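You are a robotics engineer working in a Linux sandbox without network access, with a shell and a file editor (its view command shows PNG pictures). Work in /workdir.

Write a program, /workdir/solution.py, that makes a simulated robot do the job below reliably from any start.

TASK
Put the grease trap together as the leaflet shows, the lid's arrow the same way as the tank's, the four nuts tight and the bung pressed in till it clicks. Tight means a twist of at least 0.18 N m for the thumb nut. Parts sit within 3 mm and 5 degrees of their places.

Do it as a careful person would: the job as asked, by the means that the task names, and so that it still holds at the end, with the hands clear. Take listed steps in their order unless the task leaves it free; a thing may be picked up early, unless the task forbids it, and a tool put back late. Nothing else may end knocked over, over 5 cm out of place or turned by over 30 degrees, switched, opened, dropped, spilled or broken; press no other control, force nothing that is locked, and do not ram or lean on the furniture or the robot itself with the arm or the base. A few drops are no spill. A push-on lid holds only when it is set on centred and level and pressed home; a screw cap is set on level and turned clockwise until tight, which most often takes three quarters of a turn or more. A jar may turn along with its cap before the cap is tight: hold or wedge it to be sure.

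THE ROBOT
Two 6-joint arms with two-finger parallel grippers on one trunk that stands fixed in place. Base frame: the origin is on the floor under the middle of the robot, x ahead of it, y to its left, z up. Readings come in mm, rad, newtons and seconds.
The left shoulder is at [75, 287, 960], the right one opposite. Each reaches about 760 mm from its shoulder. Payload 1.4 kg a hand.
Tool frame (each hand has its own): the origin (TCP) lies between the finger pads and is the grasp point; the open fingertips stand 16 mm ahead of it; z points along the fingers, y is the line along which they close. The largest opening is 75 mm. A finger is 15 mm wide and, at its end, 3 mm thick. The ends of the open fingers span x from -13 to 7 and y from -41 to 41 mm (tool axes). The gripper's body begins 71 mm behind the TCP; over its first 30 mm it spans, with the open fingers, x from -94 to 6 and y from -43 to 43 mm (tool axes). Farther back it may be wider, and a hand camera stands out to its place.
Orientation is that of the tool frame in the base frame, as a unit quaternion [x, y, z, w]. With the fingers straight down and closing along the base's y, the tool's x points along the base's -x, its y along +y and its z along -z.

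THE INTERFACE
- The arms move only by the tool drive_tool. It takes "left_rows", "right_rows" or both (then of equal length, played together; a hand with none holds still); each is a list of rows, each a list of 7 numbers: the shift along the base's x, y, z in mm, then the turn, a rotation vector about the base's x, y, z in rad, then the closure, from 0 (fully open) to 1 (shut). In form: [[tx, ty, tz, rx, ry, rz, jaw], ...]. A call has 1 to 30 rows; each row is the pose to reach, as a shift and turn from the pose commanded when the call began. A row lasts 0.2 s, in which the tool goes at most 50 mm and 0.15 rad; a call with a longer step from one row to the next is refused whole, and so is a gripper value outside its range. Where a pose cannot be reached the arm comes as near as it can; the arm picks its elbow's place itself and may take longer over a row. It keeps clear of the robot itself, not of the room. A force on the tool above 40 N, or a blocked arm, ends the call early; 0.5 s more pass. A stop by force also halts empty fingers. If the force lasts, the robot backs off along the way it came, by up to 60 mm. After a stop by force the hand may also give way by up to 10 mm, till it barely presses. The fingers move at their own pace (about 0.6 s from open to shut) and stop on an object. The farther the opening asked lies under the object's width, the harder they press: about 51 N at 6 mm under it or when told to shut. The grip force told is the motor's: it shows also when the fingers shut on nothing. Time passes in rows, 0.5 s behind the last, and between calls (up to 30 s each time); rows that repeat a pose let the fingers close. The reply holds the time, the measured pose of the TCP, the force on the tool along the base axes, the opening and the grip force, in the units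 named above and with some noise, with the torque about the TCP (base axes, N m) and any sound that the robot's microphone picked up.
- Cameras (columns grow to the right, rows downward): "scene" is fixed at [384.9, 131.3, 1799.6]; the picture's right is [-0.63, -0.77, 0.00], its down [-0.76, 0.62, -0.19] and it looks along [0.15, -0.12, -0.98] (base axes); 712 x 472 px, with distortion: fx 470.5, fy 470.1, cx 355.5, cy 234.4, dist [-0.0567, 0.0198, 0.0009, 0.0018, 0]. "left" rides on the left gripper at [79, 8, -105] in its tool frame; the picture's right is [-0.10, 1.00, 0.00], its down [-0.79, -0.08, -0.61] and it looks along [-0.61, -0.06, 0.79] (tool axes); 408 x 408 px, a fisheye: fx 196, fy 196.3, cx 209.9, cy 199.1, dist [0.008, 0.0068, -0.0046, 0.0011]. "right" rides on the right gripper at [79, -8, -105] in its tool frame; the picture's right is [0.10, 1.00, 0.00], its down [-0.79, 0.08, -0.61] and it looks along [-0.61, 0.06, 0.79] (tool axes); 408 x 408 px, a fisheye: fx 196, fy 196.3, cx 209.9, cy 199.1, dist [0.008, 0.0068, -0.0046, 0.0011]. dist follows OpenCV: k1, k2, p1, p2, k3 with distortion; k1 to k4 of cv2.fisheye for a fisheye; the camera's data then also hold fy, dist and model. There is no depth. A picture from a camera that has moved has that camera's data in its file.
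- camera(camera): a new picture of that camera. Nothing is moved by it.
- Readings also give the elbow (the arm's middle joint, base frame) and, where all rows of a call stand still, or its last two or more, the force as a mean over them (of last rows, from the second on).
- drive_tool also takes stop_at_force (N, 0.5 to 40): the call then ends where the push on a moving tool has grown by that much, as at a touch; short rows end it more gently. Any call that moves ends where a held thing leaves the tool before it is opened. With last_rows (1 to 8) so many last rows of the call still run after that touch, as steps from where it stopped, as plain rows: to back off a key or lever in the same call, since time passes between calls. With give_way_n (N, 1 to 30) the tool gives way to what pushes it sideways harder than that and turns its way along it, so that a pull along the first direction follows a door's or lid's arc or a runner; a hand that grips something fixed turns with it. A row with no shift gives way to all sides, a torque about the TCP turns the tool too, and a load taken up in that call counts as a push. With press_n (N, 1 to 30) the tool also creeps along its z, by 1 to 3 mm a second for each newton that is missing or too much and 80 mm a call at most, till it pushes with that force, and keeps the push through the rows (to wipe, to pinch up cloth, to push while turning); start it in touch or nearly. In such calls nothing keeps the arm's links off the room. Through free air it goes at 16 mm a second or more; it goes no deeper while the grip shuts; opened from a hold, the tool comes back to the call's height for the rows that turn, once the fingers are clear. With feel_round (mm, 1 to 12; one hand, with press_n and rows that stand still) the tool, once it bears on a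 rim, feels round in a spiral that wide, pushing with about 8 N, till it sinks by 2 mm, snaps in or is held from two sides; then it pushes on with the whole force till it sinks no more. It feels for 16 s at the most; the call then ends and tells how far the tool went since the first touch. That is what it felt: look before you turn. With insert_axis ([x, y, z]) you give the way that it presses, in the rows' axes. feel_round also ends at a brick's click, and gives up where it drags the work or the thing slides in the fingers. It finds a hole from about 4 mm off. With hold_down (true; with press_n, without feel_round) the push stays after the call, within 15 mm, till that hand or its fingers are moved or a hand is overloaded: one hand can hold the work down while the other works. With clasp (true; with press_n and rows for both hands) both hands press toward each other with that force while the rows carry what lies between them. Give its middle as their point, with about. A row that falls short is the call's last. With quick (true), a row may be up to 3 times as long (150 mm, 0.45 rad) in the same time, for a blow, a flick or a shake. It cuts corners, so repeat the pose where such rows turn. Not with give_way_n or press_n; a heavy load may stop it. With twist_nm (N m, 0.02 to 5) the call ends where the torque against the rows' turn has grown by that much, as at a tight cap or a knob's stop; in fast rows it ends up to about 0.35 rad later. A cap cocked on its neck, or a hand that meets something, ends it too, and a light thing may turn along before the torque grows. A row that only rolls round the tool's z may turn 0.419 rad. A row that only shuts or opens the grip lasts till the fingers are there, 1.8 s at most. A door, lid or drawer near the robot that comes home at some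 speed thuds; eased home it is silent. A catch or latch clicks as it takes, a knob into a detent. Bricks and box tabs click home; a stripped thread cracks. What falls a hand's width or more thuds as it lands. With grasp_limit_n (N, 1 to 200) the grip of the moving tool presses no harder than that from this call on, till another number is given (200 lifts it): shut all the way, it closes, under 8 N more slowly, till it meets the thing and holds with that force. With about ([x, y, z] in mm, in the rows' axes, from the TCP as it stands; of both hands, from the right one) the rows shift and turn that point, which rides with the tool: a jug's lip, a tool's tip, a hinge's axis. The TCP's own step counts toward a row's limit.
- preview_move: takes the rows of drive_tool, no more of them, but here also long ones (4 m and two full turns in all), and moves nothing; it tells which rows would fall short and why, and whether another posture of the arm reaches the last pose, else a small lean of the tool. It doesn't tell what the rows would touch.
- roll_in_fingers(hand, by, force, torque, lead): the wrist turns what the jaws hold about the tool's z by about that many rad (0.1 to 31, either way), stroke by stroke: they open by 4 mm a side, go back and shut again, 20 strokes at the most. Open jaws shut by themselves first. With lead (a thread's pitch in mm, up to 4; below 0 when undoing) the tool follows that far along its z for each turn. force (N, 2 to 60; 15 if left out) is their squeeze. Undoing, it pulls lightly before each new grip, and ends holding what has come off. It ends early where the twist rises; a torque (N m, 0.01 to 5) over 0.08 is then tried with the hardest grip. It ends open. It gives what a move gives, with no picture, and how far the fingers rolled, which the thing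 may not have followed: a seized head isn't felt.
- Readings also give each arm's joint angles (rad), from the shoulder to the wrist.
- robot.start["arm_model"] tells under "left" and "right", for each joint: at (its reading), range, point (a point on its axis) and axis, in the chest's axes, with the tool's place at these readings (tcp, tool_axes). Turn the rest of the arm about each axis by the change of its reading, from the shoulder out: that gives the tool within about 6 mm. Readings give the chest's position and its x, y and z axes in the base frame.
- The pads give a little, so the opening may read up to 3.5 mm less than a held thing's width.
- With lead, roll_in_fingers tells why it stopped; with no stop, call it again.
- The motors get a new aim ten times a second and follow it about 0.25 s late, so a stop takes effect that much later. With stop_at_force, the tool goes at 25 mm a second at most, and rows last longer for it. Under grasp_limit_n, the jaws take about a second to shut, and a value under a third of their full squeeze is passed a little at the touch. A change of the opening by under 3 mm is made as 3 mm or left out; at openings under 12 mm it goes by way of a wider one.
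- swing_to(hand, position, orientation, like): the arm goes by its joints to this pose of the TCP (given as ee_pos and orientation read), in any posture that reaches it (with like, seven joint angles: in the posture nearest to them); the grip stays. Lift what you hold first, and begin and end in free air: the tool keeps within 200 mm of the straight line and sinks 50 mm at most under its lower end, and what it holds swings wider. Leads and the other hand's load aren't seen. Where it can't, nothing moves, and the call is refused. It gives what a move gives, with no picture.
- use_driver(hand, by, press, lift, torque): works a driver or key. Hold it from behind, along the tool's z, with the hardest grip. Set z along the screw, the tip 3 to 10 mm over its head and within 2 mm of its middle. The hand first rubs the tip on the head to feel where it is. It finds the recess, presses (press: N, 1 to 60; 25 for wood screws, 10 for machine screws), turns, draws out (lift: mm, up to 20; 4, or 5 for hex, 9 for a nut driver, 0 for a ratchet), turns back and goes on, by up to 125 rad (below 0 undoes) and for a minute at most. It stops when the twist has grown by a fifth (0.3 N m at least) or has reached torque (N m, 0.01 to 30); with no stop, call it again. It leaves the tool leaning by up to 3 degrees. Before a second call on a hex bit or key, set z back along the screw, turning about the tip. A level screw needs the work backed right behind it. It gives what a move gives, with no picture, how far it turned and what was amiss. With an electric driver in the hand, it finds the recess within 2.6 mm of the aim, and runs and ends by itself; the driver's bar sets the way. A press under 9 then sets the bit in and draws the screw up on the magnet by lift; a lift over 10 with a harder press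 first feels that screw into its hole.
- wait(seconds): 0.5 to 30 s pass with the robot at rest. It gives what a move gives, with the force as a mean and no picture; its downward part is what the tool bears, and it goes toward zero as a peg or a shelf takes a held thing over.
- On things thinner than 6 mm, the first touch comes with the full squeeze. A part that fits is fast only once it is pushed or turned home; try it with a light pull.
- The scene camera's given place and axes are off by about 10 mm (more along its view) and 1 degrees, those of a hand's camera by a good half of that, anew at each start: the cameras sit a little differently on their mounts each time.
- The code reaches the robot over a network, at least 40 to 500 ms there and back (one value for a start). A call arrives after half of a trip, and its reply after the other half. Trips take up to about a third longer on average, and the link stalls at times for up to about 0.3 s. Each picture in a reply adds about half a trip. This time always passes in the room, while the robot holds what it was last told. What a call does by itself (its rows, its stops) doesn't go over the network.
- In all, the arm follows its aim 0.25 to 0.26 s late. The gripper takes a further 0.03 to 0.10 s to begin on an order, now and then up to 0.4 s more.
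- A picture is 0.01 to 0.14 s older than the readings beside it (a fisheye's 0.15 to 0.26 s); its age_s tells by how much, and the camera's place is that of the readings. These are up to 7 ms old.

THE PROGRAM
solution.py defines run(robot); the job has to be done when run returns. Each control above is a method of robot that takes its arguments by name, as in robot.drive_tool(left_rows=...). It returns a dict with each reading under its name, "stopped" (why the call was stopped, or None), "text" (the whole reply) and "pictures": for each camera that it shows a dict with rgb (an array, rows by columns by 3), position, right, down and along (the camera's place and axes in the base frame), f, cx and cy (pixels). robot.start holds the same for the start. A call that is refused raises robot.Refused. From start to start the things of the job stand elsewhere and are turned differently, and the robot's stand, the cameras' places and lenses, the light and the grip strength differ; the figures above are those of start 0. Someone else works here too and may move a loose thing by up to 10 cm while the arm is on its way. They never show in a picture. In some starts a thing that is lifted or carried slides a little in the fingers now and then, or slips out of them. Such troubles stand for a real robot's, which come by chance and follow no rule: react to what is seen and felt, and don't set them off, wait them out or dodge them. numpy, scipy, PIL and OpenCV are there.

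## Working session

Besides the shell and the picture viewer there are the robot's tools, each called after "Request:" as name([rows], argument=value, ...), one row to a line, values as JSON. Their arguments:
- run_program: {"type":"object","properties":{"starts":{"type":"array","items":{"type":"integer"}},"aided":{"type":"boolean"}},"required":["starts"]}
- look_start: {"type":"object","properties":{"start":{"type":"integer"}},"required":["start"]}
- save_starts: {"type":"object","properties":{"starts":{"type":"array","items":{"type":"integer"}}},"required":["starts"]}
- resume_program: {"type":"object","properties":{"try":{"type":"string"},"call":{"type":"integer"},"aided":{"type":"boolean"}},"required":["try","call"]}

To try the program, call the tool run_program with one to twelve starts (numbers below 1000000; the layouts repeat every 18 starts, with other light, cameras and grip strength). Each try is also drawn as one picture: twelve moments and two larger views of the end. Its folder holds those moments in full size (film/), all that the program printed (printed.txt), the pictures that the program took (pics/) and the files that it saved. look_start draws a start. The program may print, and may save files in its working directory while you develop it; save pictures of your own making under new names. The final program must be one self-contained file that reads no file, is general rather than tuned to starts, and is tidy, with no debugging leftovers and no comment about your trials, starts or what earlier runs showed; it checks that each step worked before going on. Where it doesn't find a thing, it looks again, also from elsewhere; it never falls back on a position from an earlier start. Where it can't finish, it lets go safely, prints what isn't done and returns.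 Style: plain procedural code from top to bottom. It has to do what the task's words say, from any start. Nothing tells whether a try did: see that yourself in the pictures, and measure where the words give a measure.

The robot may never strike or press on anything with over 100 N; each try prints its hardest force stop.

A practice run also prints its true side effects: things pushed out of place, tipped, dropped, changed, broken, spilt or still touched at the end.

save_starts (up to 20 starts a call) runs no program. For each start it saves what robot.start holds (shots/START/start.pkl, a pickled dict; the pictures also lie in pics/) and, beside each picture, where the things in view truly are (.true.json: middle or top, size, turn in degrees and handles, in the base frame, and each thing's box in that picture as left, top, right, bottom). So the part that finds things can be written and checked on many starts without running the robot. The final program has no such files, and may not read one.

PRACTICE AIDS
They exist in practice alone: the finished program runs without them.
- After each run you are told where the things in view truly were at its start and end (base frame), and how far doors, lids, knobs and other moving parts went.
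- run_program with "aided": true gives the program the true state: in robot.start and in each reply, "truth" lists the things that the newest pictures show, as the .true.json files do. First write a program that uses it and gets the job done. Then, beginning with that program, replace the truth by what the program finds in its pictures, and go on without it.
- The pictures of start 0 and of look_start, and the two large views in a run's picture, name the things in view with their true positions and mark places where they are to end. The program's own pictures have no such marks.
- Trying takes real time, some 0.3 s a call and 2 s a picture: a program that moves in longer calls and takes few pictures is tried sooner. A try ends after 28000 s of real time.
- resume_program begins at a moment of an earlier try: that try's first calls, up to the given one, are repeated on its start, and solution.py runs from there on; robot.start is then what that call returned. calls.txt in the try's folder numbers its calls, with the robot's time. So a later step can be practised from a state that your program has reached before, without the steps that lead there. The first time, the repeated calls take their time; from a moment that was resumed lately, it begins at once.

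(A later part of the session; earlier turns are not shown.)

```bash
cd /workdir && cat src/d_things.py src/e_filter.py
```

```text
# ---------------------------------------------------------------- the things of the job
# Each frame has its origin in the middle of the thing's underside; the arrows of tank and lid are +x.

FLANGE_TOP, STUD_TOP, TANK_FLOOR, SPIGOT_TOP, LID_THICKNESS = 114, 132, 17, 38, 6
STUDS = [(-108, 74), (108, 74), (108, -74), (-108, -74)]
SLOT_X = {"screen": -35, "baffle": 10, "weir": 55}
PLATE_HEIGHT = {"screen": 90, "baffle": 92, "weir": 72}
RACK_X = {"screen": 290, "baffle": 190, "weir": 240}
STRAINER_X, SPIGOT_X, BUNG_HOLE_X = -73, 84, 80
NUTS = ["nut 1", "nut 2", "nut 3", "nut 4"]
FACING_FRONT = rot_x(90 * DEG)

SHAPES = {
    "board": joined(mark(rectangle(-359.5, 359.5, -139.3, 139.3, 8), 0),
                    shape(solids=[block(rectangle(-360, 360, -140, 140), -12, 0)]),
                    shape(solids=[block(rectangle(x - 8, x + 8, 4, 128), 0, 17) for x in RACK_X.values()])),
    "tank": joined(
        mark(rectangle(-122, 122, -86, 86, 8), FLANGE_TOP),
        rim(rectangle(-107, 107, -62, 62), TANK_FLOOR, FLANGE_TOP, 15),
        walls(107, 62, 122, 86, FLANGE_TOP - 3, FLANGE_TOP),
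        walls(107, 62, 109.5, 64.5, 14, FLANGE_TOP - 2),
        shape([outline_edges(rectangle(-109.5, 109.5, -64.5, 64.5), 14, FLANGE_TOP - 3, top=False)],
              [block(rectangle(-108, 108, -63, 63), 14, TANK_FLOOR)]),
        placed(pose((0, -64.5, 0), FACING_FRONT), mark(rectangle(-60, 60, 58, 88), 0, YELLOW)),
        placed(pose((0, 0, 84), rot_y(-90 * DEG)), prism(circle(19.8), 109.5, 132)),
        placed(pose((0, 0, 60), rot_y(90 * DEG)), prism(circle(16), 109.5, 132, DARK)),
        prism(circle(10.3, SPIGOT_X), TANK_FLOOR, SPIGOT_TOP, bottom=False),
        *[prism(circle(2.9, x, y, 16), FLANGE_TOP, STUD_TOP) for x, y in STUDS]),
    "screen": prism(rectangle(-1.5, 1.5, -60.8, 60.8), 0, PLATE_HEIGHT["screen"]),
    "baffle": prism(rectangle(-1.5, 1.5, -60.8, 60.8), 0, PLATE_HEIGHT["baffle"], BLUE),
    "weir": prism(rectangle(-1.5, 1.5, -60.8, 60.8), 0, PLATE_HEIGHT["weir"], YELLOW),
    "strainer": joined(shape([outline_edges(rectangle(-57.6, 57.6, -28.6, 28.6), 0, 78, rim=2.5)]),
                       rim(rectangle(-55.2, 55.2, -26, 26), 0, 78, 2.5), walls(55.2, 26, 57.6, 28.6, 0, 78),
                       prism(rectangle(-5.8, 5.8, -25.5, 25.5), 78, 91.5, bottom=False)),
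    "pipe": joined(prism(circle(13.9), 0, 80), rim(circle(10.9), 0, 80, 3)),
    "lid": joined(prism(rectangle(-121.8, 121.8, -85.8, 85.8, 8), 0, LID_THICKNESS, DARK),
                  prism(rectangle(-38.5, 38.5, -7.3, 7.3), LID_THICKNESS, 31.6),
                  mark(rectangle(-60.2, 60.2, -60.2, -29.9), LID_THICKNESS, YELLOW),
                  rim(circle(11.3, BUNG_HOLE_X), 0, LID_THICKNESS),
                  *[rim(circle(3.5, x, y, 12), 0, LID_THICKNESS) for x, y in STUDS]),
    "bung": joined(prism(circle(14.7), 8, 10.6, ORANGE), prism(circle(8.8), 10.6, 24),
                   shape(solids=[block(circle(11, sides=12), 0, 8)])),
    **{nut: joined(prism(circle(13), 6, 18, RED), mark(circle(2.9, sides=12), 18, DARK),
                   shape(solids=[block(circle(7, sides=12), 0, 6)])) for nut in NUTS},
}

# Where the parts board keeps each part.  This only tells where to look first.
BOARD_PLACE = {"tank": pose((0, 42, 0)), "strainer": pose((215, -75, 0)), "pipe": pose((325, -75, 0)),
               "lid": pose((-262, 0, 0), rot_z(90 * DEG)), "bung": pose((115, -105, 0)),
               **{plate: pose((x, 66, 0)) for plate, x in RACK_X.items()},
               **{nut: pose((-125 + 60 * k, -105, 0)) for k, nut in enumerate(NUTS)}}
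WEIGHT = {"screen": .5, "baffle": .5, "weir": .4, "strainer": 1., "pipe": .3, "lid": 3., "bung": .1,
          **{nut: .1 for nut in NUTS}}  # newtons


# ---------------------------------------------------------------- the arms

HANDS = ("left", "right")
SIDE = {"left": 1, "right": -1}
JOINT_LOW = np.array([-2.583, -1.535, .035, -1.535, .035, -2.059])
JOINT_HIGH = np.array([3.019, 2.059, 3.054, 1.535, 3.106, 2.059])
STIFFNESS = np.array([80, 80, 80, 10, 10, 10.])  # N m per rad
FRICTION = np.array([5, 15, 14, 9, 8, 8.]) / 1000  # how far a joint trails its command
UPPER_ARM, FOREARM, ELBOW_KINK = 264, np.hypot(245, 60), np.arctan2(60, 245)
FLIP = np.diag([-1., 1, -1])
FULL_OPENING = 75
# A finger, from tip to root: z, outer face, and z, x, y of its slanted far edge; y counts from the pad.
FINGER = np.array([(14.8, 3., 14.8, -2.3, -.4), (6.8, 4.2, 6.8, -11.7, -.1), (-1.2, 5.5, -1.2, -19.7, .3),
                   (-13.2, 7.8, -11.2, -27.8, .7), (-25.2, 12.7, -21.2, -35.9, 1.1),
                   (-37.2, 17.5, -31.2, -44.2, 1.5), (-49.2, 22.2, -41.2, -52.9, 2.)])
FINGER_FRONT = 7.4


def shoulder(hand):
    return np.array([60, 300 * SIDE[hand], 960.])


def arm_chain(hand, q):
    """The tool's pose, and a point on and the direction of each joint's axis."""
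    s = SIDE[hand]
    R0 = rot_z(-s * q[0])
    R1 = R0 @ rot_y(q[1])
    R2 = R1 @ rot_y(q[2] - np.pi / 2)
    R3 = R2 @ rot_y(q[3] - np.pi / 2)
    R4 = R3 @ rot_x(s * (q[4] - np.pi / 2))
    R5 = R4 @ rot_z(s * q[5])
    points = np.cumsum([shoulder(hand), R0 @ (20, 0, 0), R1 @ (0, 0, UPPER_ARM), R2 @ (245, 0, 60),
                        R3 @ (0, 0, -74), np.zeros(3)], axis=0)
    axes = np.array([-s * UP, R0[:, 1], R0[:, 1], R0[:, 1], s * R3[:, 0], s * R4[:, 2]])
    return pose(points[5] + R5 @ (-44, 0, -166.3), R5 @ FLIP), points, axes


def arm_jacobian(hand, q, point=None):
    """Shift of a point (the TCP if none) and turn of the tool for each joint's turn, in base axes."""
    tool, points, axes = arm_chain(hand, q)
    return np.hstack([np.cross(axes, (tool[:3, 3] if point is None else point) - points), axes]).T


def arm_joints(hand, tool):
    """The joint angles for a tool pose, and how far the arm must stretch (516 at the most)."""
    s = SIDE[hand]
    wrist = apply(tool, (-44, 0, -166.3)) - shoulder(hand)
    bearing = heading(wrist)
    M = rot_z(-bearing) @ tool[:3, :3] @ FLIP
    pitch = np.arctan2(M[0, 2], M[2, 2])
    x, z = np.hypot(wrist[0], wrist[1]) - 20 + 74 * np.sin(pitch), wrist[2] + 74 * np.cos(pitch)
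    stretch = np.hypot(x, z)
    bend = np.arccos(np.clip((stretch ** 2 - UPPER_ARM ** 2 - FOREARM ** 2) / (2 * UPPER_ARM * FOREARM), -1, 1))
    lift = np.arctan2(x, z) - np.arctan2(FOREARM * np.sin(bend), UPPER_ARM + FOREARM * np.cos(bend))
    return np.array([-s * bearing, lift, bend + ELBOW_KINK, pitch + np.pi - lift - bend - ELBOW_KINK,
                     np.pi / 2 - s * np.arcsin(np.clip(M[1, 2], -1, 1)), s * np.arctan2(M[1, 0], M[1, 1])]), stretch


def own_weight_torque(hand, q):
    tool, points, axes = arm_chain(hand, q)
    middles = np.vstack([points[0], (points[1:4] + points[2:5]) / 2, points[5], apply(tool, (-44, 0, -90))])
    weights = np.array([0, 14.4, 9.8, 4.6, 3.9, 7.8]) / 1000
    levers = np.triu(np.ones((6, 6))) * weights @ middles - points * np.cumsum(weights[::-1])[::-1, None]
    return (np.cross(levers, -UP) * axes).sum(1)


def tool_axes(bearing, tilt):
    """Fingers tilted from straight down toward the bearing, closing level, with the camera behind."""
    return rot_z(bearing) @ rot_y(-tilt) @ FLIP


def finger_outline(opening):
    """The fingers' edges as the hand's camera sees them."""
    edges, front = [], np.array([1., 0, 0])
    for s in (1, -1):
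        out = np.array([0, s, 0.])
        outer = np.c_[np.full(7, FINGER_FRONT), s * (opening / 2 + FINGER[:, 1]), FINGER[:, 0]]
        far = np.c_[FINGER[:, 3], s * (opening / 2 + FINGER[:, 4]), FINGER[:, 2]]
        tip = np.array([FINGER_FRONT, far[0, 1], far[0, 2]])
        edges += [edge(a, b, front, out, 9, 9, PRINTED, ANY) for a, b in zip([tip, *outer], outer)]
        edges += [edge(a, b, -out, -front, 9, 9, PRINTED, ANY) for a, b in zip([tip, *far[:-2]], far)]
    return shape(edges)


def gripper_solids(opening):
    """What hides things from the hand's own camera, a little grown."""
    solids = [block(rectangle(-100, 11, -50, 50), -200, -62), block(rectangle(-100, 11, -62, 62), -75, -56)]
    sections = [(17, 4.5, -4), (-13, 9.5, -32), (-56, 27, -72)]
    for s in (1, -1):
        for pair in zip(sections, sections[1:]):
            solids.append(hull([(x, s * (opening / 2 + y), z) for z, thick, far in pair
                                for x in (far, 9) for y in (-1, thick)]))
    return solids


def spread_points(corners, step):
    """Points about `step` apart on all lines between the given corners."""
    corners = np.array(corners, float)
    return np.vstack([np.linspace(a, b, int(np.linalg.norm(b - a) / step) + 2)
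                      for k, a in enumerate(corners) for b in corners[:k]])


def finger_points():
    points = []
    for z in np.r_[16:-30:-3.5, -30:-72:-7]:
        far = np.interp(-z, np.r_[-FINGER[:, 2], 62], np.r_[FINGER[:, 3], -90])
        thick = np.interp(-z, -FINGER[:, 0], FINGER[:, 1])
        points += [(x, y, z) for x in np.linspace(far, FINGER_FRONT, 5) for y in (0, thick)]
    return np.array(points)


def body_points():
    """Points on the gripper's body, its motors, the camera and the camera's rod."""
    ring = circle(1, sides=10)
    return np.vstack([spread_points([(x, y, z) for x in (-94, 6) for y in (-43, 43)], 9) for z in (-71, -101)]
                     + [np.c_[ring * r + (-44, 0), np.full(10, z)] for r, z in ((31, -125), (40, -150), (45, -185))]
                     + [spread_points([(x, y, z) for x in (72, 100) for y in (-22, 22) for z in (-100, -128)], 14),
                        np.linspace((-15, 0, -122), (75, 0, -112), 12)])


FINGER_POINTS, BODY_POINTS = finger_points(), body_points()


# ---------------------------------------------------------------- what is known, and how well

class S:
    """The state of the run."""


ARM_SIGMA = {"base": np.array([13, 13, 10, .015, .015, .015]), "offset": np.full(6, .05), "gain": np.full(6, .008),
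             "sag": np.array([.01, 3, 4, 8, 8, .01]) / 1000, "backlash": np.full(6, .0015),
             "play": np.array([1, 1, 1.3, 2, 2.5, 2.5]) / 1000, "tool": np.array([1, 1, 2, .008, .008, .001]),
             "mount": np.array([4, 4, 6.5, .008, .008, .008])}
MIDDLE_JOINTS = np.array([0, .6, 1.3, .7, 1.57, 0])
SLOTS = {key: slice(6 * k, 6 * k + 6) for k, key in enumerate(
    [(hand, what) for hand in HANDS for what in ARM_SIGMA] + ["scene", *SHAPES])}
ON_SUPPORT = (2, 2, .3, .2 * DEG, .2 * DEG, 1 * DEG)


class Trouble(Exception):
    """A step did not work; the text says what went wrong."""


def reset_slot(key, sigma):
    k = SLOTS[key]
    S.x[k], S.cov[k, :], S.cov[:, k] = 0, 0, 0
    S.cov[k, k] = np.diag(np.square(sigma))


def take_reply(reply):
    """Notes the readings; the play of a joint that has moved is less well known."""
    S.reply = reply
    for hand in HANDS:
        read = pose(reply[hand + "_ee_pos"], Rotation.from_quat(reply[hand + "_orientation"]).as_matrix())
        q = np.array(reply[hand + "_joint angles"])[[0, 1, 3, 4, 5, 6]]
        tool = arm_chain(hand, q)[0]
        trust = np.array([8, 8, 8, 1200, 1200, 1200.])
        gap = np.r_[read[:3, 3] - tool[:3, 3], turn_vector(read[:3, :3] @ tool[:3, :3].T)] * trust
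        J = arm_jacobian(hand, q) * trust[:, None]
        q = q + np.linalg.solve(J.T @ J + 1000. ** 2 * np.eye(6), J.T @ gap)
        k, keep = SLOTS[hand, "play"], np.exp(-np.maximum(abs(q - S.q.get(hand, q)) - .001, 0) / .1)
        S.x[k] *= keep
        S.cov[k, :] *= keep[:, None]
        S.cov[:, k] *= keep
        S.cov[k, k] += np.diag((1 - keep ** 2) * ARM_SIGMA["play"] ** 2)
        S.q[hand], S.opening[hand] = q, reply[hand + "_opening"]
        S.aim.setdefault(hand, read)
        S.way[hand] = np.tanh(trailing(hand) / .003)


def held_by(hand):
    return next((name for name, parent in S.parent.items() if parent == hand), None)


def load_torque(hand, q):
    """Joint torques (N m) from the weight of what the hand carries."""
    name = held_by(hand)
    if name is None:
        return np.zeros(6)
    middle = apply(arm_chain(hand, q)[0], local_pose(name)[:3, 3])
    return -S.weight[name] / 1000 * arm_jacobian(hand, q, middle)[2]


def trailing(hand):
    """How far each joint trails its command, beyond what the load explains."""
    return arm_joints(hand, S.aim[hand])[0] - S.q[hand] + load_torque(hand, S.q[hand]) / STIFFNESS


def joint_error(hand, q, x, way):
    """How far the true joint angles lie from the readings q, each joint having come its way (-1 to 1)."""
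    offset, gain, sag, backlash, play = (x[SLOTS[hand, k]] for k in ("offset", "gain", "sag", "backlash", "play"))
    torque = own_weight_torque(hand, q) + load_torque(hand, q)
    return offset + gain * (q - MIDDLE_JOINTS) + sag * torque + backlash * way + play


def base_error(hand, x):
    return pose(shoulder(hand)) @ nudge(x[SLOTS[hand, "base"]]) @ pose(-shoulder(hand))


def true_joints(hand, tool):
    """The true joint angles and the arm's stretch for a true pose of the tool."""
    return arm_joints(hand, inverse(base_error(hand, S.x)) @ tool @ inverse(nudge(S.x[SLOTS[hand, "tool"]])))


def local_pose(name, x=None):
    return S.base[name] @ nudge((S.x if x is None else x)[SLOTS[name]])


def where(name, x=None):
    """The true pose, in the base frame, of a thing or of a hand's tool."""
    x = S.x if x is None else x
    if name in HANDS:
        q = S.q[name] + joint_error(name, S.q[name], x, S.way[name])
        return base_error(name, x) @ arm_chain(name, q)[0] @ nudge(x[SLOTS[name, "tool"]])
    parent = S.parent[name]
    return local_pose(name, x) if parent is None else where(parent, x) @ local_pose(name, x)


def camera_at(camera, x=None):
    x = S.x if x is None else x
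    if camera == "scene":
        return S.base["scene"] @ nudge(x[SLOTS["scene"]])
    return where(camera, x) @ S.base[camera] @ nudge(x[SLOTS[camera, "mount"]])


def put(name, parent, world_pose, sigma=ON_SUPPORT):
    """Notes that a thing now stands on, or is held by, the parent."""
    base = world_pose if parent is None else inverse(where(parent)) @ world_pose
    S.parent[name], S.base[name] = parent, base
    reset_slot(name, sigma)


def loosen(name, sigma, frame=np.eye(4)):
    """Allows that a thing has shifted since it was last seen; sigma is meant in the given frame of the thing."""
    R = frame[:3, :3]
    A = np.block([[R, np.cross(frame[:3, 3], R.T).T], [np.zeros((3, 3)), R]]) * sigma
    S.cov[SLOTS[name], SLOTS[name]] += A @ A.T


def linearise(camera, name, x):
    """The pose of a thing in a camera's frame, and how it changes with the state."""
    keys, link = ["scene"] if camera == "scene" else [(camera, what) for what in ARM_SIGMA], name
    while link is not None:
        keys += [(link, what) for what in ARM_SIGMA] if link in HANDS else [link]
        link = S.parent.get(link)
    seen = inverse(camera_at(camera, x)) @ where(name, x)
    H = np.zeros((6, len(x)))
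    for i in {i for key in keys for i in range(SLOTS[key].start, SLOTS[key].stop)}:
        shifted = x.copy()
        shifted[i] += 1e-5
        H[:, i] = between(seen, inverse(camera_at(camera, shifted)) @ where(name, shifted)) / 1e-5
    return seen, H


def absorb(camera, name, fit, seen, H):
    """Kalman update by one fit, which is never trusted beyond a small floor."""
    floor = np.diag(np.square([.25, .25, .25, .002, .002, .002]))
    soften = np.linalg.inv(np.eye(6) + fit["information"] @ floor)
    information, pull = soften @ fit["information"], soften @ fit["pull"]
    x = S.x
    for again in (True, False):
        gain = S.cov @ H.T @ np.linalg.inv(np.eye(6) + information @ H @ S.cov @ H.T)
        away = between(seen, fit["pose"])
        x = S.x + gain @ (information @ (away + H @ (x - S.x)) + pull)
        if not again or np.linalg.norm(away[3:]) < .02:
            break
        seen, H = linearise(camera, name, x)
    S.x, S.cov = x, S.cov - gain @ information @ H @ S.cov
    S.cov = (S.cov + S.cov.T) / 2


# ---------------------------------------------------------------- looking

def snapshot(camera):
    picture = dict(S.robot.camera(camera=camera)["pictures"][camera])
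    picture["camera"] = camera
    return picture


def blockers(camera, skip):
    """The solids, in the camera's frame, of the hand and of all things but the skipped ones."""
    eye = camera_at(camera)
    solids = [planes @ inverse(where(name)) @ eye for name in S.parent if name not in skip
              for planes in SHAPES[name]["solids"]]
    if camera in HANDS and camera not in skip:
        solids += [planes @ inverse(where(camera)) @ eye for planes in gripper_solids(S.opening[camera])]
    return solids


def try_fit(picture, name, part=None, skip=()):
    """Fits a thing where it is expected, without yet believing the result."""
    camera = picture["camera"]
    seen, H = linearise(camera, name, S.x)
    cov = H @ S.cov @ H.T + np.diag(np.square([.3, .3, .3, .002, .002, .002]))
    fit = fit_shape(picture, part or SHAPES[name], seen, cov, blockers(camera, (name, *skip)))
    return fit, seen, H


def see(picture, name, part=None, skip=(), least=.55):
    """Updates the state from a thing in a picture.  True if it is there, None if it could not show."""
    fit, seen, H = try_fit(picture, name, part, skip)
    if fit is None:
        return None
    if fit["match"] < least:
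        return False
    absorb(picture["camera"], name, fit, seen, H)
    return True


def see_fingers(picture):
    hand = picture["camera"]
    return see(picture, hand, finger_outline(S.opening[hand]), skip=SHAPES)


def look(hand, *names):
    """Takes a picture with a hand's camera and fits the named things; tells which were found."""
    picture = snapshot(hand)
    found = {name: see(picture, name) for name in names}
    if held_by(hand) is None and S.opening[hand] > 35 and S.finger_looks[hand] < 6:
        S.finger_looks[hand] += bool(see_fingers(picture))
    S.picture = picture
    return found
```

```bash
cd /workdir && cat src/f_motion.py src/g_survey.py
```

```text
# ---------------------------------------------------------------- room for the hand

def solid_table(name):
    solids = SHAPES[name]["solids"]
    corners = SHAPES[name]["edges"][:, :3]
    return (np.vstack(solids), np.cumsum([0] + [len(s) for s in solids[:-1]]),
            corners.min(0) - (40, 40, 60), corners.max(0) + 60)


SOLID_TABLES = {name: solid_table(name) for name in SHAPES}
TABLE_BELOW_BOARD = 12


def obstacles(*skip):
    """The things that stand about, each with the pose that takes the base frame into its own."""
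    return {name: inverse(where(name)) for name in S.parent if name not in skip and S.parent[name] not in HANDS}


def distance(points, scene):
    """How near the points come to the things of a scene or to the table; 40 stands for far."""
    nearest = min(40, points[:, 2].min() - S.table)
    for name, to_own in scene.items():
        planes, first, low, high = SOLID_TABLES[name]
        own = apply(to_own, points)
        own = own[((own > low) & (own < high)).all(1)]
        if len(own):
            depth = np.maximum.reduceat(own @ planes[:, :3].T + planes[:, 3], first, axis=1)
            nearest = min(nearest, depth.min())
    return nearest


def fingers_at(opening):
    one = FINGER_POINTS + (0, opening / 2, 0)
    return np.vstack([one, one * (1, -1, 1)])


def hand_points(hand):
    """Points on the hand and on what it holds, in the tool's frame."""
    name = held_by(hand)
    load = [apply(local_pose(name), SHAPES[name]["edges"][::3, :3])] if name else []
    return np.vstack([fingers_at(S.opening[hand]), BODY_POINTS, *load])


def reach_margin(hand, tool):
    """Positive if the arm reaches the pose with room to spare; roughly in mm."""
    q, stretch = true_joints(hand, tool)
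    q = q - S.x[SLOTS[hand, "offset"]]
    wrist = apply(tool, (-44, 0, -166.3)) - shoulder(hand)
    return min(505 - stretch, stretch - 130, 200 * (np.minimum(q - JOINT_LOW, JOINT_HIGH - q).min() - .07),
               np.hypot(wrist[0], wrist[1]) - 130)


def leaned_into_reach(hand, tool):
    """The pose itself, or else the pose leaned about the TCP as little as the arm needs."""
    across = np.cross(unit((tool[:3, 3] - shoulder(hand)) * (1, 1, 0)), UP)
    for degrees in sorted(np.arange(-60, 61, 1.5), key=abs):
        leaned = pose(tool[:3, 3], nudge(np.r_[0, 0, 0, across * degrees * DEG])[:3, :3] @ tool[:3, :3])
        if reach_margin(hand, leaned) >= -4:
            return leaned
    raise Trouble(f"the {hand} arm does not reach {tool[:3, 3].round()}")


def raised(tool, height):
    return pose(height * UP) @ tool


# ---------------------------------------------------------------- moving

def wanted_joints(hand, tool):
    """The readings that the joints will have when the tool truly is at the pose."""
    q = true_joints(hand, tool)[0]
    return q - joint_error(hand, q - S.x[SLOTS[hand, "offset"]], S.x, 0)


def closure(opening):
    return float(np.clip(1 - opening / FULL_OPENING, 0, 1))


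def drive(hand, commands, jaws=None, **options):
    """Sends one row for each commanded set of joint angles, and more where the steps are too long."""
    jaws = [S.jaw[hand]] * len(commands) if jaws is None else jaws
    steps, last = [], arm_joints(hand, S.aim[hand])[0]
    for q, jaw in zip(commands, jaws):
        q = np.clip(q, JOINT_LOW + (.01, .01, .3, .01, .01, .01), JOINT_HIGH - .01)
        gap = between(arm_chain(hand, last)[0], arm_chain(hand, q)[0])
        count = int(max(np.linalg.norm(gap[:3]) / 44, np.linalg.norm(gap[3:]) / .135, abs(q - last).max() / .25)) + 1
        steps += [(arm_chain(hand, last + (q - last) * k / count)[0], jaw) for k in range(1, count + 1)]
        last = q
    while steps:
        start, rows = S.aim[hand], []
        while steps and len(rows) < 30 and np.linalg.norm(between(start, steps[0][0])[3:]) < 2.6:
            S.aim[hand], S.jaw[hand] = steps.pop(0)
            shift, turn = S.aim[hand][:3, 3] - start[:3, 3], turn_vector(S.aim[hand][:3, :3] @ start[:3, :3].T)
            rows.append([float(v) for v in (*shift, *turn, S.jaw[hand])])
        take_reply(S.robot.drive_tool(**{hand + "_rows": rows}, **options))
        if S.reply["stopped"]:
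            S.aim[hand] = arm_chain(hand, S.q[hand])[0]
            raise Trouble(f"the {hand} arm was stopped: {S.reply['stopped']}")


def lead(hand, q, force=None, at=None):
    """How far the command must lie beyond the joints q to bear the load and push with a force (N)."""
    torque = -load_torque(hand, q)
    if force is not None:
        torque = torque + arm_jacobian(hand, q, at)[:3].T @ force / 1000
    return torque / STIFFNESS


def line(start, end, step):
    """Poses from start (left out) to end, with steps of at most `step` mm at the fingers or the wrist."""
    shift, turn = end[:3, 3] - start[:3, 3], turn_vector(end[:3, :3] @ start[:3, :3].T)
    count = int(max(np.linalg.norm(shift), 300 * np.linalg.norm(turn)) / step) + 1
    return [pose(start[:3, 3] + shift * f, nudge(np.r_[0, 0, 0, turn * f])[:3, :3] @ start[:3, :3])
            for f in np.arange(1, count + 1) / count]


def commands_along(hand, poses, start=None):
    """Joint commands that lead each joint by its friction in the way that it is going."""
    q = S.q[hand] if start is None else start
    drag = np.clip(trailing(hand) / FRICTION, -1, 1) * (start is None)
    commands = []
    for tool in poses:
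        q, before = wanted_joints(hand, tool), q
        drag = np.clip(drag + (q - before) / .003, -1, 1)
        commands.append(q + lead(hand, q) + (.9 * FRICTION - S.x[SLOTS[hand, "backlash"]]) * drag)
    return commands


def move(hand, tool, step=20, opening=None):
    """Goes straight to a pose, easing in at the end."""
    if opening is not None:
        S.jaw[hand] = closure(opening)
    poses = line(where(hand), tool, step)
    if len(poses) > 1:
        poses[-1:] = line(poses[-2], tool, step * .55)
    drive(hand, commands_along(hand, poses))


def miss(hand, tool, point=(0, 0, 0)):
    """How far a point of the tool is from where the pose would have it: level, in height, in angle."""
    now = where(hand)
    gap = apply(tool, point) - apply(now, point)
    return np.hypot(gap[0], gap[1]), abs(gap[2]), np.linalg.norm(between(now, tool)[3:])


def settle(hand, tool, level=1., height=2., angle=.02, point=(0, 0, 0), tries=4):
    """Corrects the joints, against their friction, till a point of the tool is near enough to its aim."""
    for _ in range(tries):
        if (np.array(miss(hand, tool, point)) <= (level, height, angle)).all():
            return True
        q, now = S.q[hand], where(hand)
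        trust = 1 / np.array([level, level, height, angle, angle, angle])
        gap = np.r_[apply(tool, point) - apply(now, point), turn_vector(tool[:3, :3] @ now[:3, :3].T)] * trust
        J = arm_jacobian(hand, q, apply(now, point)) * trust[:, None]
        need = np.linalg.solve(J.T @ J + np.diag(1 / np.array([.02, .012, .012, .03, .03, .03]) ** 2), J.T @ gap)
        way = np.sign(need)
        lag, slack = trailing(hand), S.x[SLOTS[hand, "backlash"]] * (S.way[hand] - way)
        drag = np.where(abs(need) > .001, way * np.clip(way * lag, .8 * FRICTION, 2.5 * FRICTION) + slack, .8 * lag)
        drive(hand, [q + need + lead(hand, q) + drag])
    return bool((np.array(miss(hand, tool, point)) <= (level, height, angle)).all())


def arc(hand, start, end, step):
    """Poses from start to end that swing round the arm's base."""
    centre = shoulder(hand) * (1, 1, 0)
    a, b = (heading(M[:3, 3] - centre) for M in (start, end))
    flat = [pose(R=rot_z(-angle)) @ pose(-centre) @ M for angle, M in ((a, start), (b, end))]
    rolls = [SIDE[hand] * arm_joints(hand, M)[0][5] for M in (start, end)]
    flat = [M @ pose(R=rot_z(roll)) for M, roll in zip(flat, rolls)]
    span = max(np.linalg.norm(end[:3, 3] - start[:3, 3]), 300 * np.linalg.norm(between(start, end)[3:]),
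               300 * abs(rolls[1] - rolls[0]))
    count, turn = int(span / step) + 1, between(*flat)[3:]
    return [pose(centre, rot_z(a + f * (b - a)))
            @ pose(flat[0][:3, 3] * (1 - f) + flat[1][:3, 3] * f, flat[0][:3, :3])
            @ nudge(np.r_[0, 0, 0, turn * f]) @ pose(R=rot_z(-rolls[0] * (1 - f) - rolls[1] * f))
            for f in np.arange(1, count + 1) / count]


def travel(hand, tool, opening=None, step=30):
    """Goes to a pose by the lowest way, up, across and down, that leaves room around hand and load."""
    start, scene, points = where(hand), obstacles(), hand_points(hand)
    if opening is not None:
        points = np.vstack([points, fingers_at(opening)])
    for rise in range(0, 261, 20):
        top = min(start[2, 3], tool[2, 3]) + rise
        a, b = (raised(M, max(top - M[2, 3], 0)) for M in (start, tool))
        across = [leaned_into_reach(hand, M) for M in arc(hand, a, b, step)]
        room = [distance(apply(M, points), scene) for M in across]
        ends = [distance(apply(M, points), scene) - 3 for M in (start, tool)]
        gone = [np.array([np.linalg.norm(between(end, M) * (1, 1, 1, 150, 150, 150)) for M in across])
                for end in (a, b)]
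        if (room >= np.minimum(28, np.minimum(ends[0] + .4 * gone[0], ends[1] + .4 * gone[1]))).all():
            break
    else:
        raise Trouble(f"no free way for the {hand} hand")
    up = line(start, a, step * .7) if a[2, 3] > start[2, 3] + 1 else []
    down = line(b, tool, step * .7) if b[2, 3] > tool[2, 3] + 1 else []
    poses = [leaned_into_reach(hand, M) for M in up] + across + [leaned_into_reach(hand, M) for M in down]
    if len(poses) > 1:
        poses[-1:] = line(poses[-2], poses[-1], step * .4)
    jaws = [S.jaw[hand] if opening is None or k < len(up) else closure(opening) for k in range(len(poses))]
    drive(hand, commands_along(hand, poses), jaws)


def set_jaws(hand, opening, force=None):
    """Opens or shuts the fingers where the hand stands."""
    options = {} if force is None else {"grasp_limit_n": force}
    drive(hand, [arm_joints(hand, S.aim[hand])[0]] * 2, [closure(opening)] * 2, **options)


# ---------------------------------------------------------------- finding the kit

def begin(robot):
    S.robot, S.x, S.cov = robot, np.zeros(6 * len(SLOTS)), np.zeros((6 * len(SLOTS),) * 2)
    S.q, S.way, S.opening, S.aim, S.parent, S.weight = {}, {}, {}, {}, {}, dict(WEIGHT)
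    S.finger_looks, S.working, S.oriented = {hand: 0 for hand in HANDS}, None, []
    take_reply(robot.start)
    S.jaw = {hand: closure(S.opening[hand]) for hand in HANDS}
    pictures = {camera: {**picture, "camera": camera} for camera, picture in robot.start["pictures"].items()}
    S.base = {"scene": camera_pose(pictures["scene"])}
    reset_slot("scene", (8, 8, 15, .015, .015, .015))
    for hand in HANDS:
        for what, sigma in ARM_SIGMA.items():
            reset_slot((hand, what), sigma)
        S.x[SLOTS[hand, "backlash"]] = -.001
        S.base[hand] = inverse(S.aim[hand]) @ camera_pose(pictures[hand])
        see_fingers(pictures[hand])
    return pictures["scene"]


def colour_maps(picture):
    """How red, orange, yellow and blue each pixel is, from 0 to 1, whatever the light."""
    r, g, b = np.moveaxis(np.log(cv2.GaussianBlur(picture["rgb"], (0, 0), .7).astype(np.float32) + 12), 2, 0)
    warm, cool = r - g - np.median(r - g), g - b - np.median(g - b)
    maps = {RED: (warm - 1.3 * abs(cool) - .15) / .25, ORANGE: np.minimum(warm - .15, cool - .25) / .15,
            YELLOW: (cool - 1.5 * abs(warm - .1) - .3) / .25, BLUE: np.minimum(-warm - .1, -cool - .15) / .15}
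    return {colour: np.clip(m, 0, 1) for colour, m in maps.items()}


def kit_shape():
    return joined(SHAPES["board"], *[placed(M, SHAPES[name]) for name, M in BOARD_PLACE.items()])


def board_guesses(picture, height):
    """Poses of the board that put the coloured parts on the picture's coloured patches, best first."""
    maps, to_camera, cell = colour_maps(picture), inverse(camera_at("scene")), 5
    x, y = np.meshgrid(np.arange(-100, 1200, cell), np.arange(-1000, 1000, cell), indexing="ij")
    spots = [(RED, nut, (0, 0, 16)) for nut in NUTS] + [
        (ORANGE, "bung", (0, 0, 16)), (YELLOW, "lid", (-40, -45, 6)), (YELLOW, "lid", (40, -45, 6)),
        (YELLOW, "weir", (0, 0, 60)), (BLUE, "baffle", (0, -35, 75)), (BLUE, "baffle", (0, 35, 75))]
    layers = []
    for colour, name, point in spots:
        spot = apply(BOARD_PLACE[name], point)
        uv = project(picture, apply(to_camera, np.stack([x, y, np.full(x.shape, height + spot[2])], -1)))
        layer = cv2.remap(cv2.dilate(maps[colour], np.ones((3, 3))), uv.astype(np.float32), None, cv2.INTER_LINEAR)
        layers.append((spot, cv2.GaussianBlur(layer, (0, 0), 1.2)))
    guesses = []
    for yaw in np.arange(0, 360, 2) * DEG:
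        total = 0
        for spot, layer in layers:
            shift = rot_z(yaw) @ spot / cell
            total = total + cv2.warpAffine(layer, np.array([[1, 0, -shift[1]], [0, 1, -shift[0]]]), layer.shape[::-1])
        k = np.argmax(total)
        guesses.append((total.flat[k], pose((x.flat[k], y.flat[k], height), rot_z(yaw))))
    best = []
    for score, M in sorted(guesses, key=lambda guess: -guess[0]):
        if all(np.linalg.norm(between(M, other) * (1, 1, 1, 0, 0, 300)) > 60 for other in best):
            best.append(M)
    return best[:3]


def find_board(picture):
    """Finds the board with its parts in a picture of the scene camera."""
    kit, sigma, fits = kit_shape(), (12, 12, 20, .1 * DEG, .1 * DEG, 2.5 * DEG), []
    for guess in board_guesses(picture, 750):
        put("board", None, guess, sigma)
        fit = try_fit(picture, "board", kit)[0]
        fits += [(fit["score"], guess)] if fit else []
    if not fits:
        return False
    put("board", None, max(fits, key=lambda fit: fit[0])[1], sigma)
    if not see(picture, "board", kit, least=.5):
        return False
    for name, place in BOARD_PLACE.items():
        put(name, "board", where("board") @ place)
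    S.table = where("board")[2, 3] - TABLE_BELOW_BOARD
    return True
```

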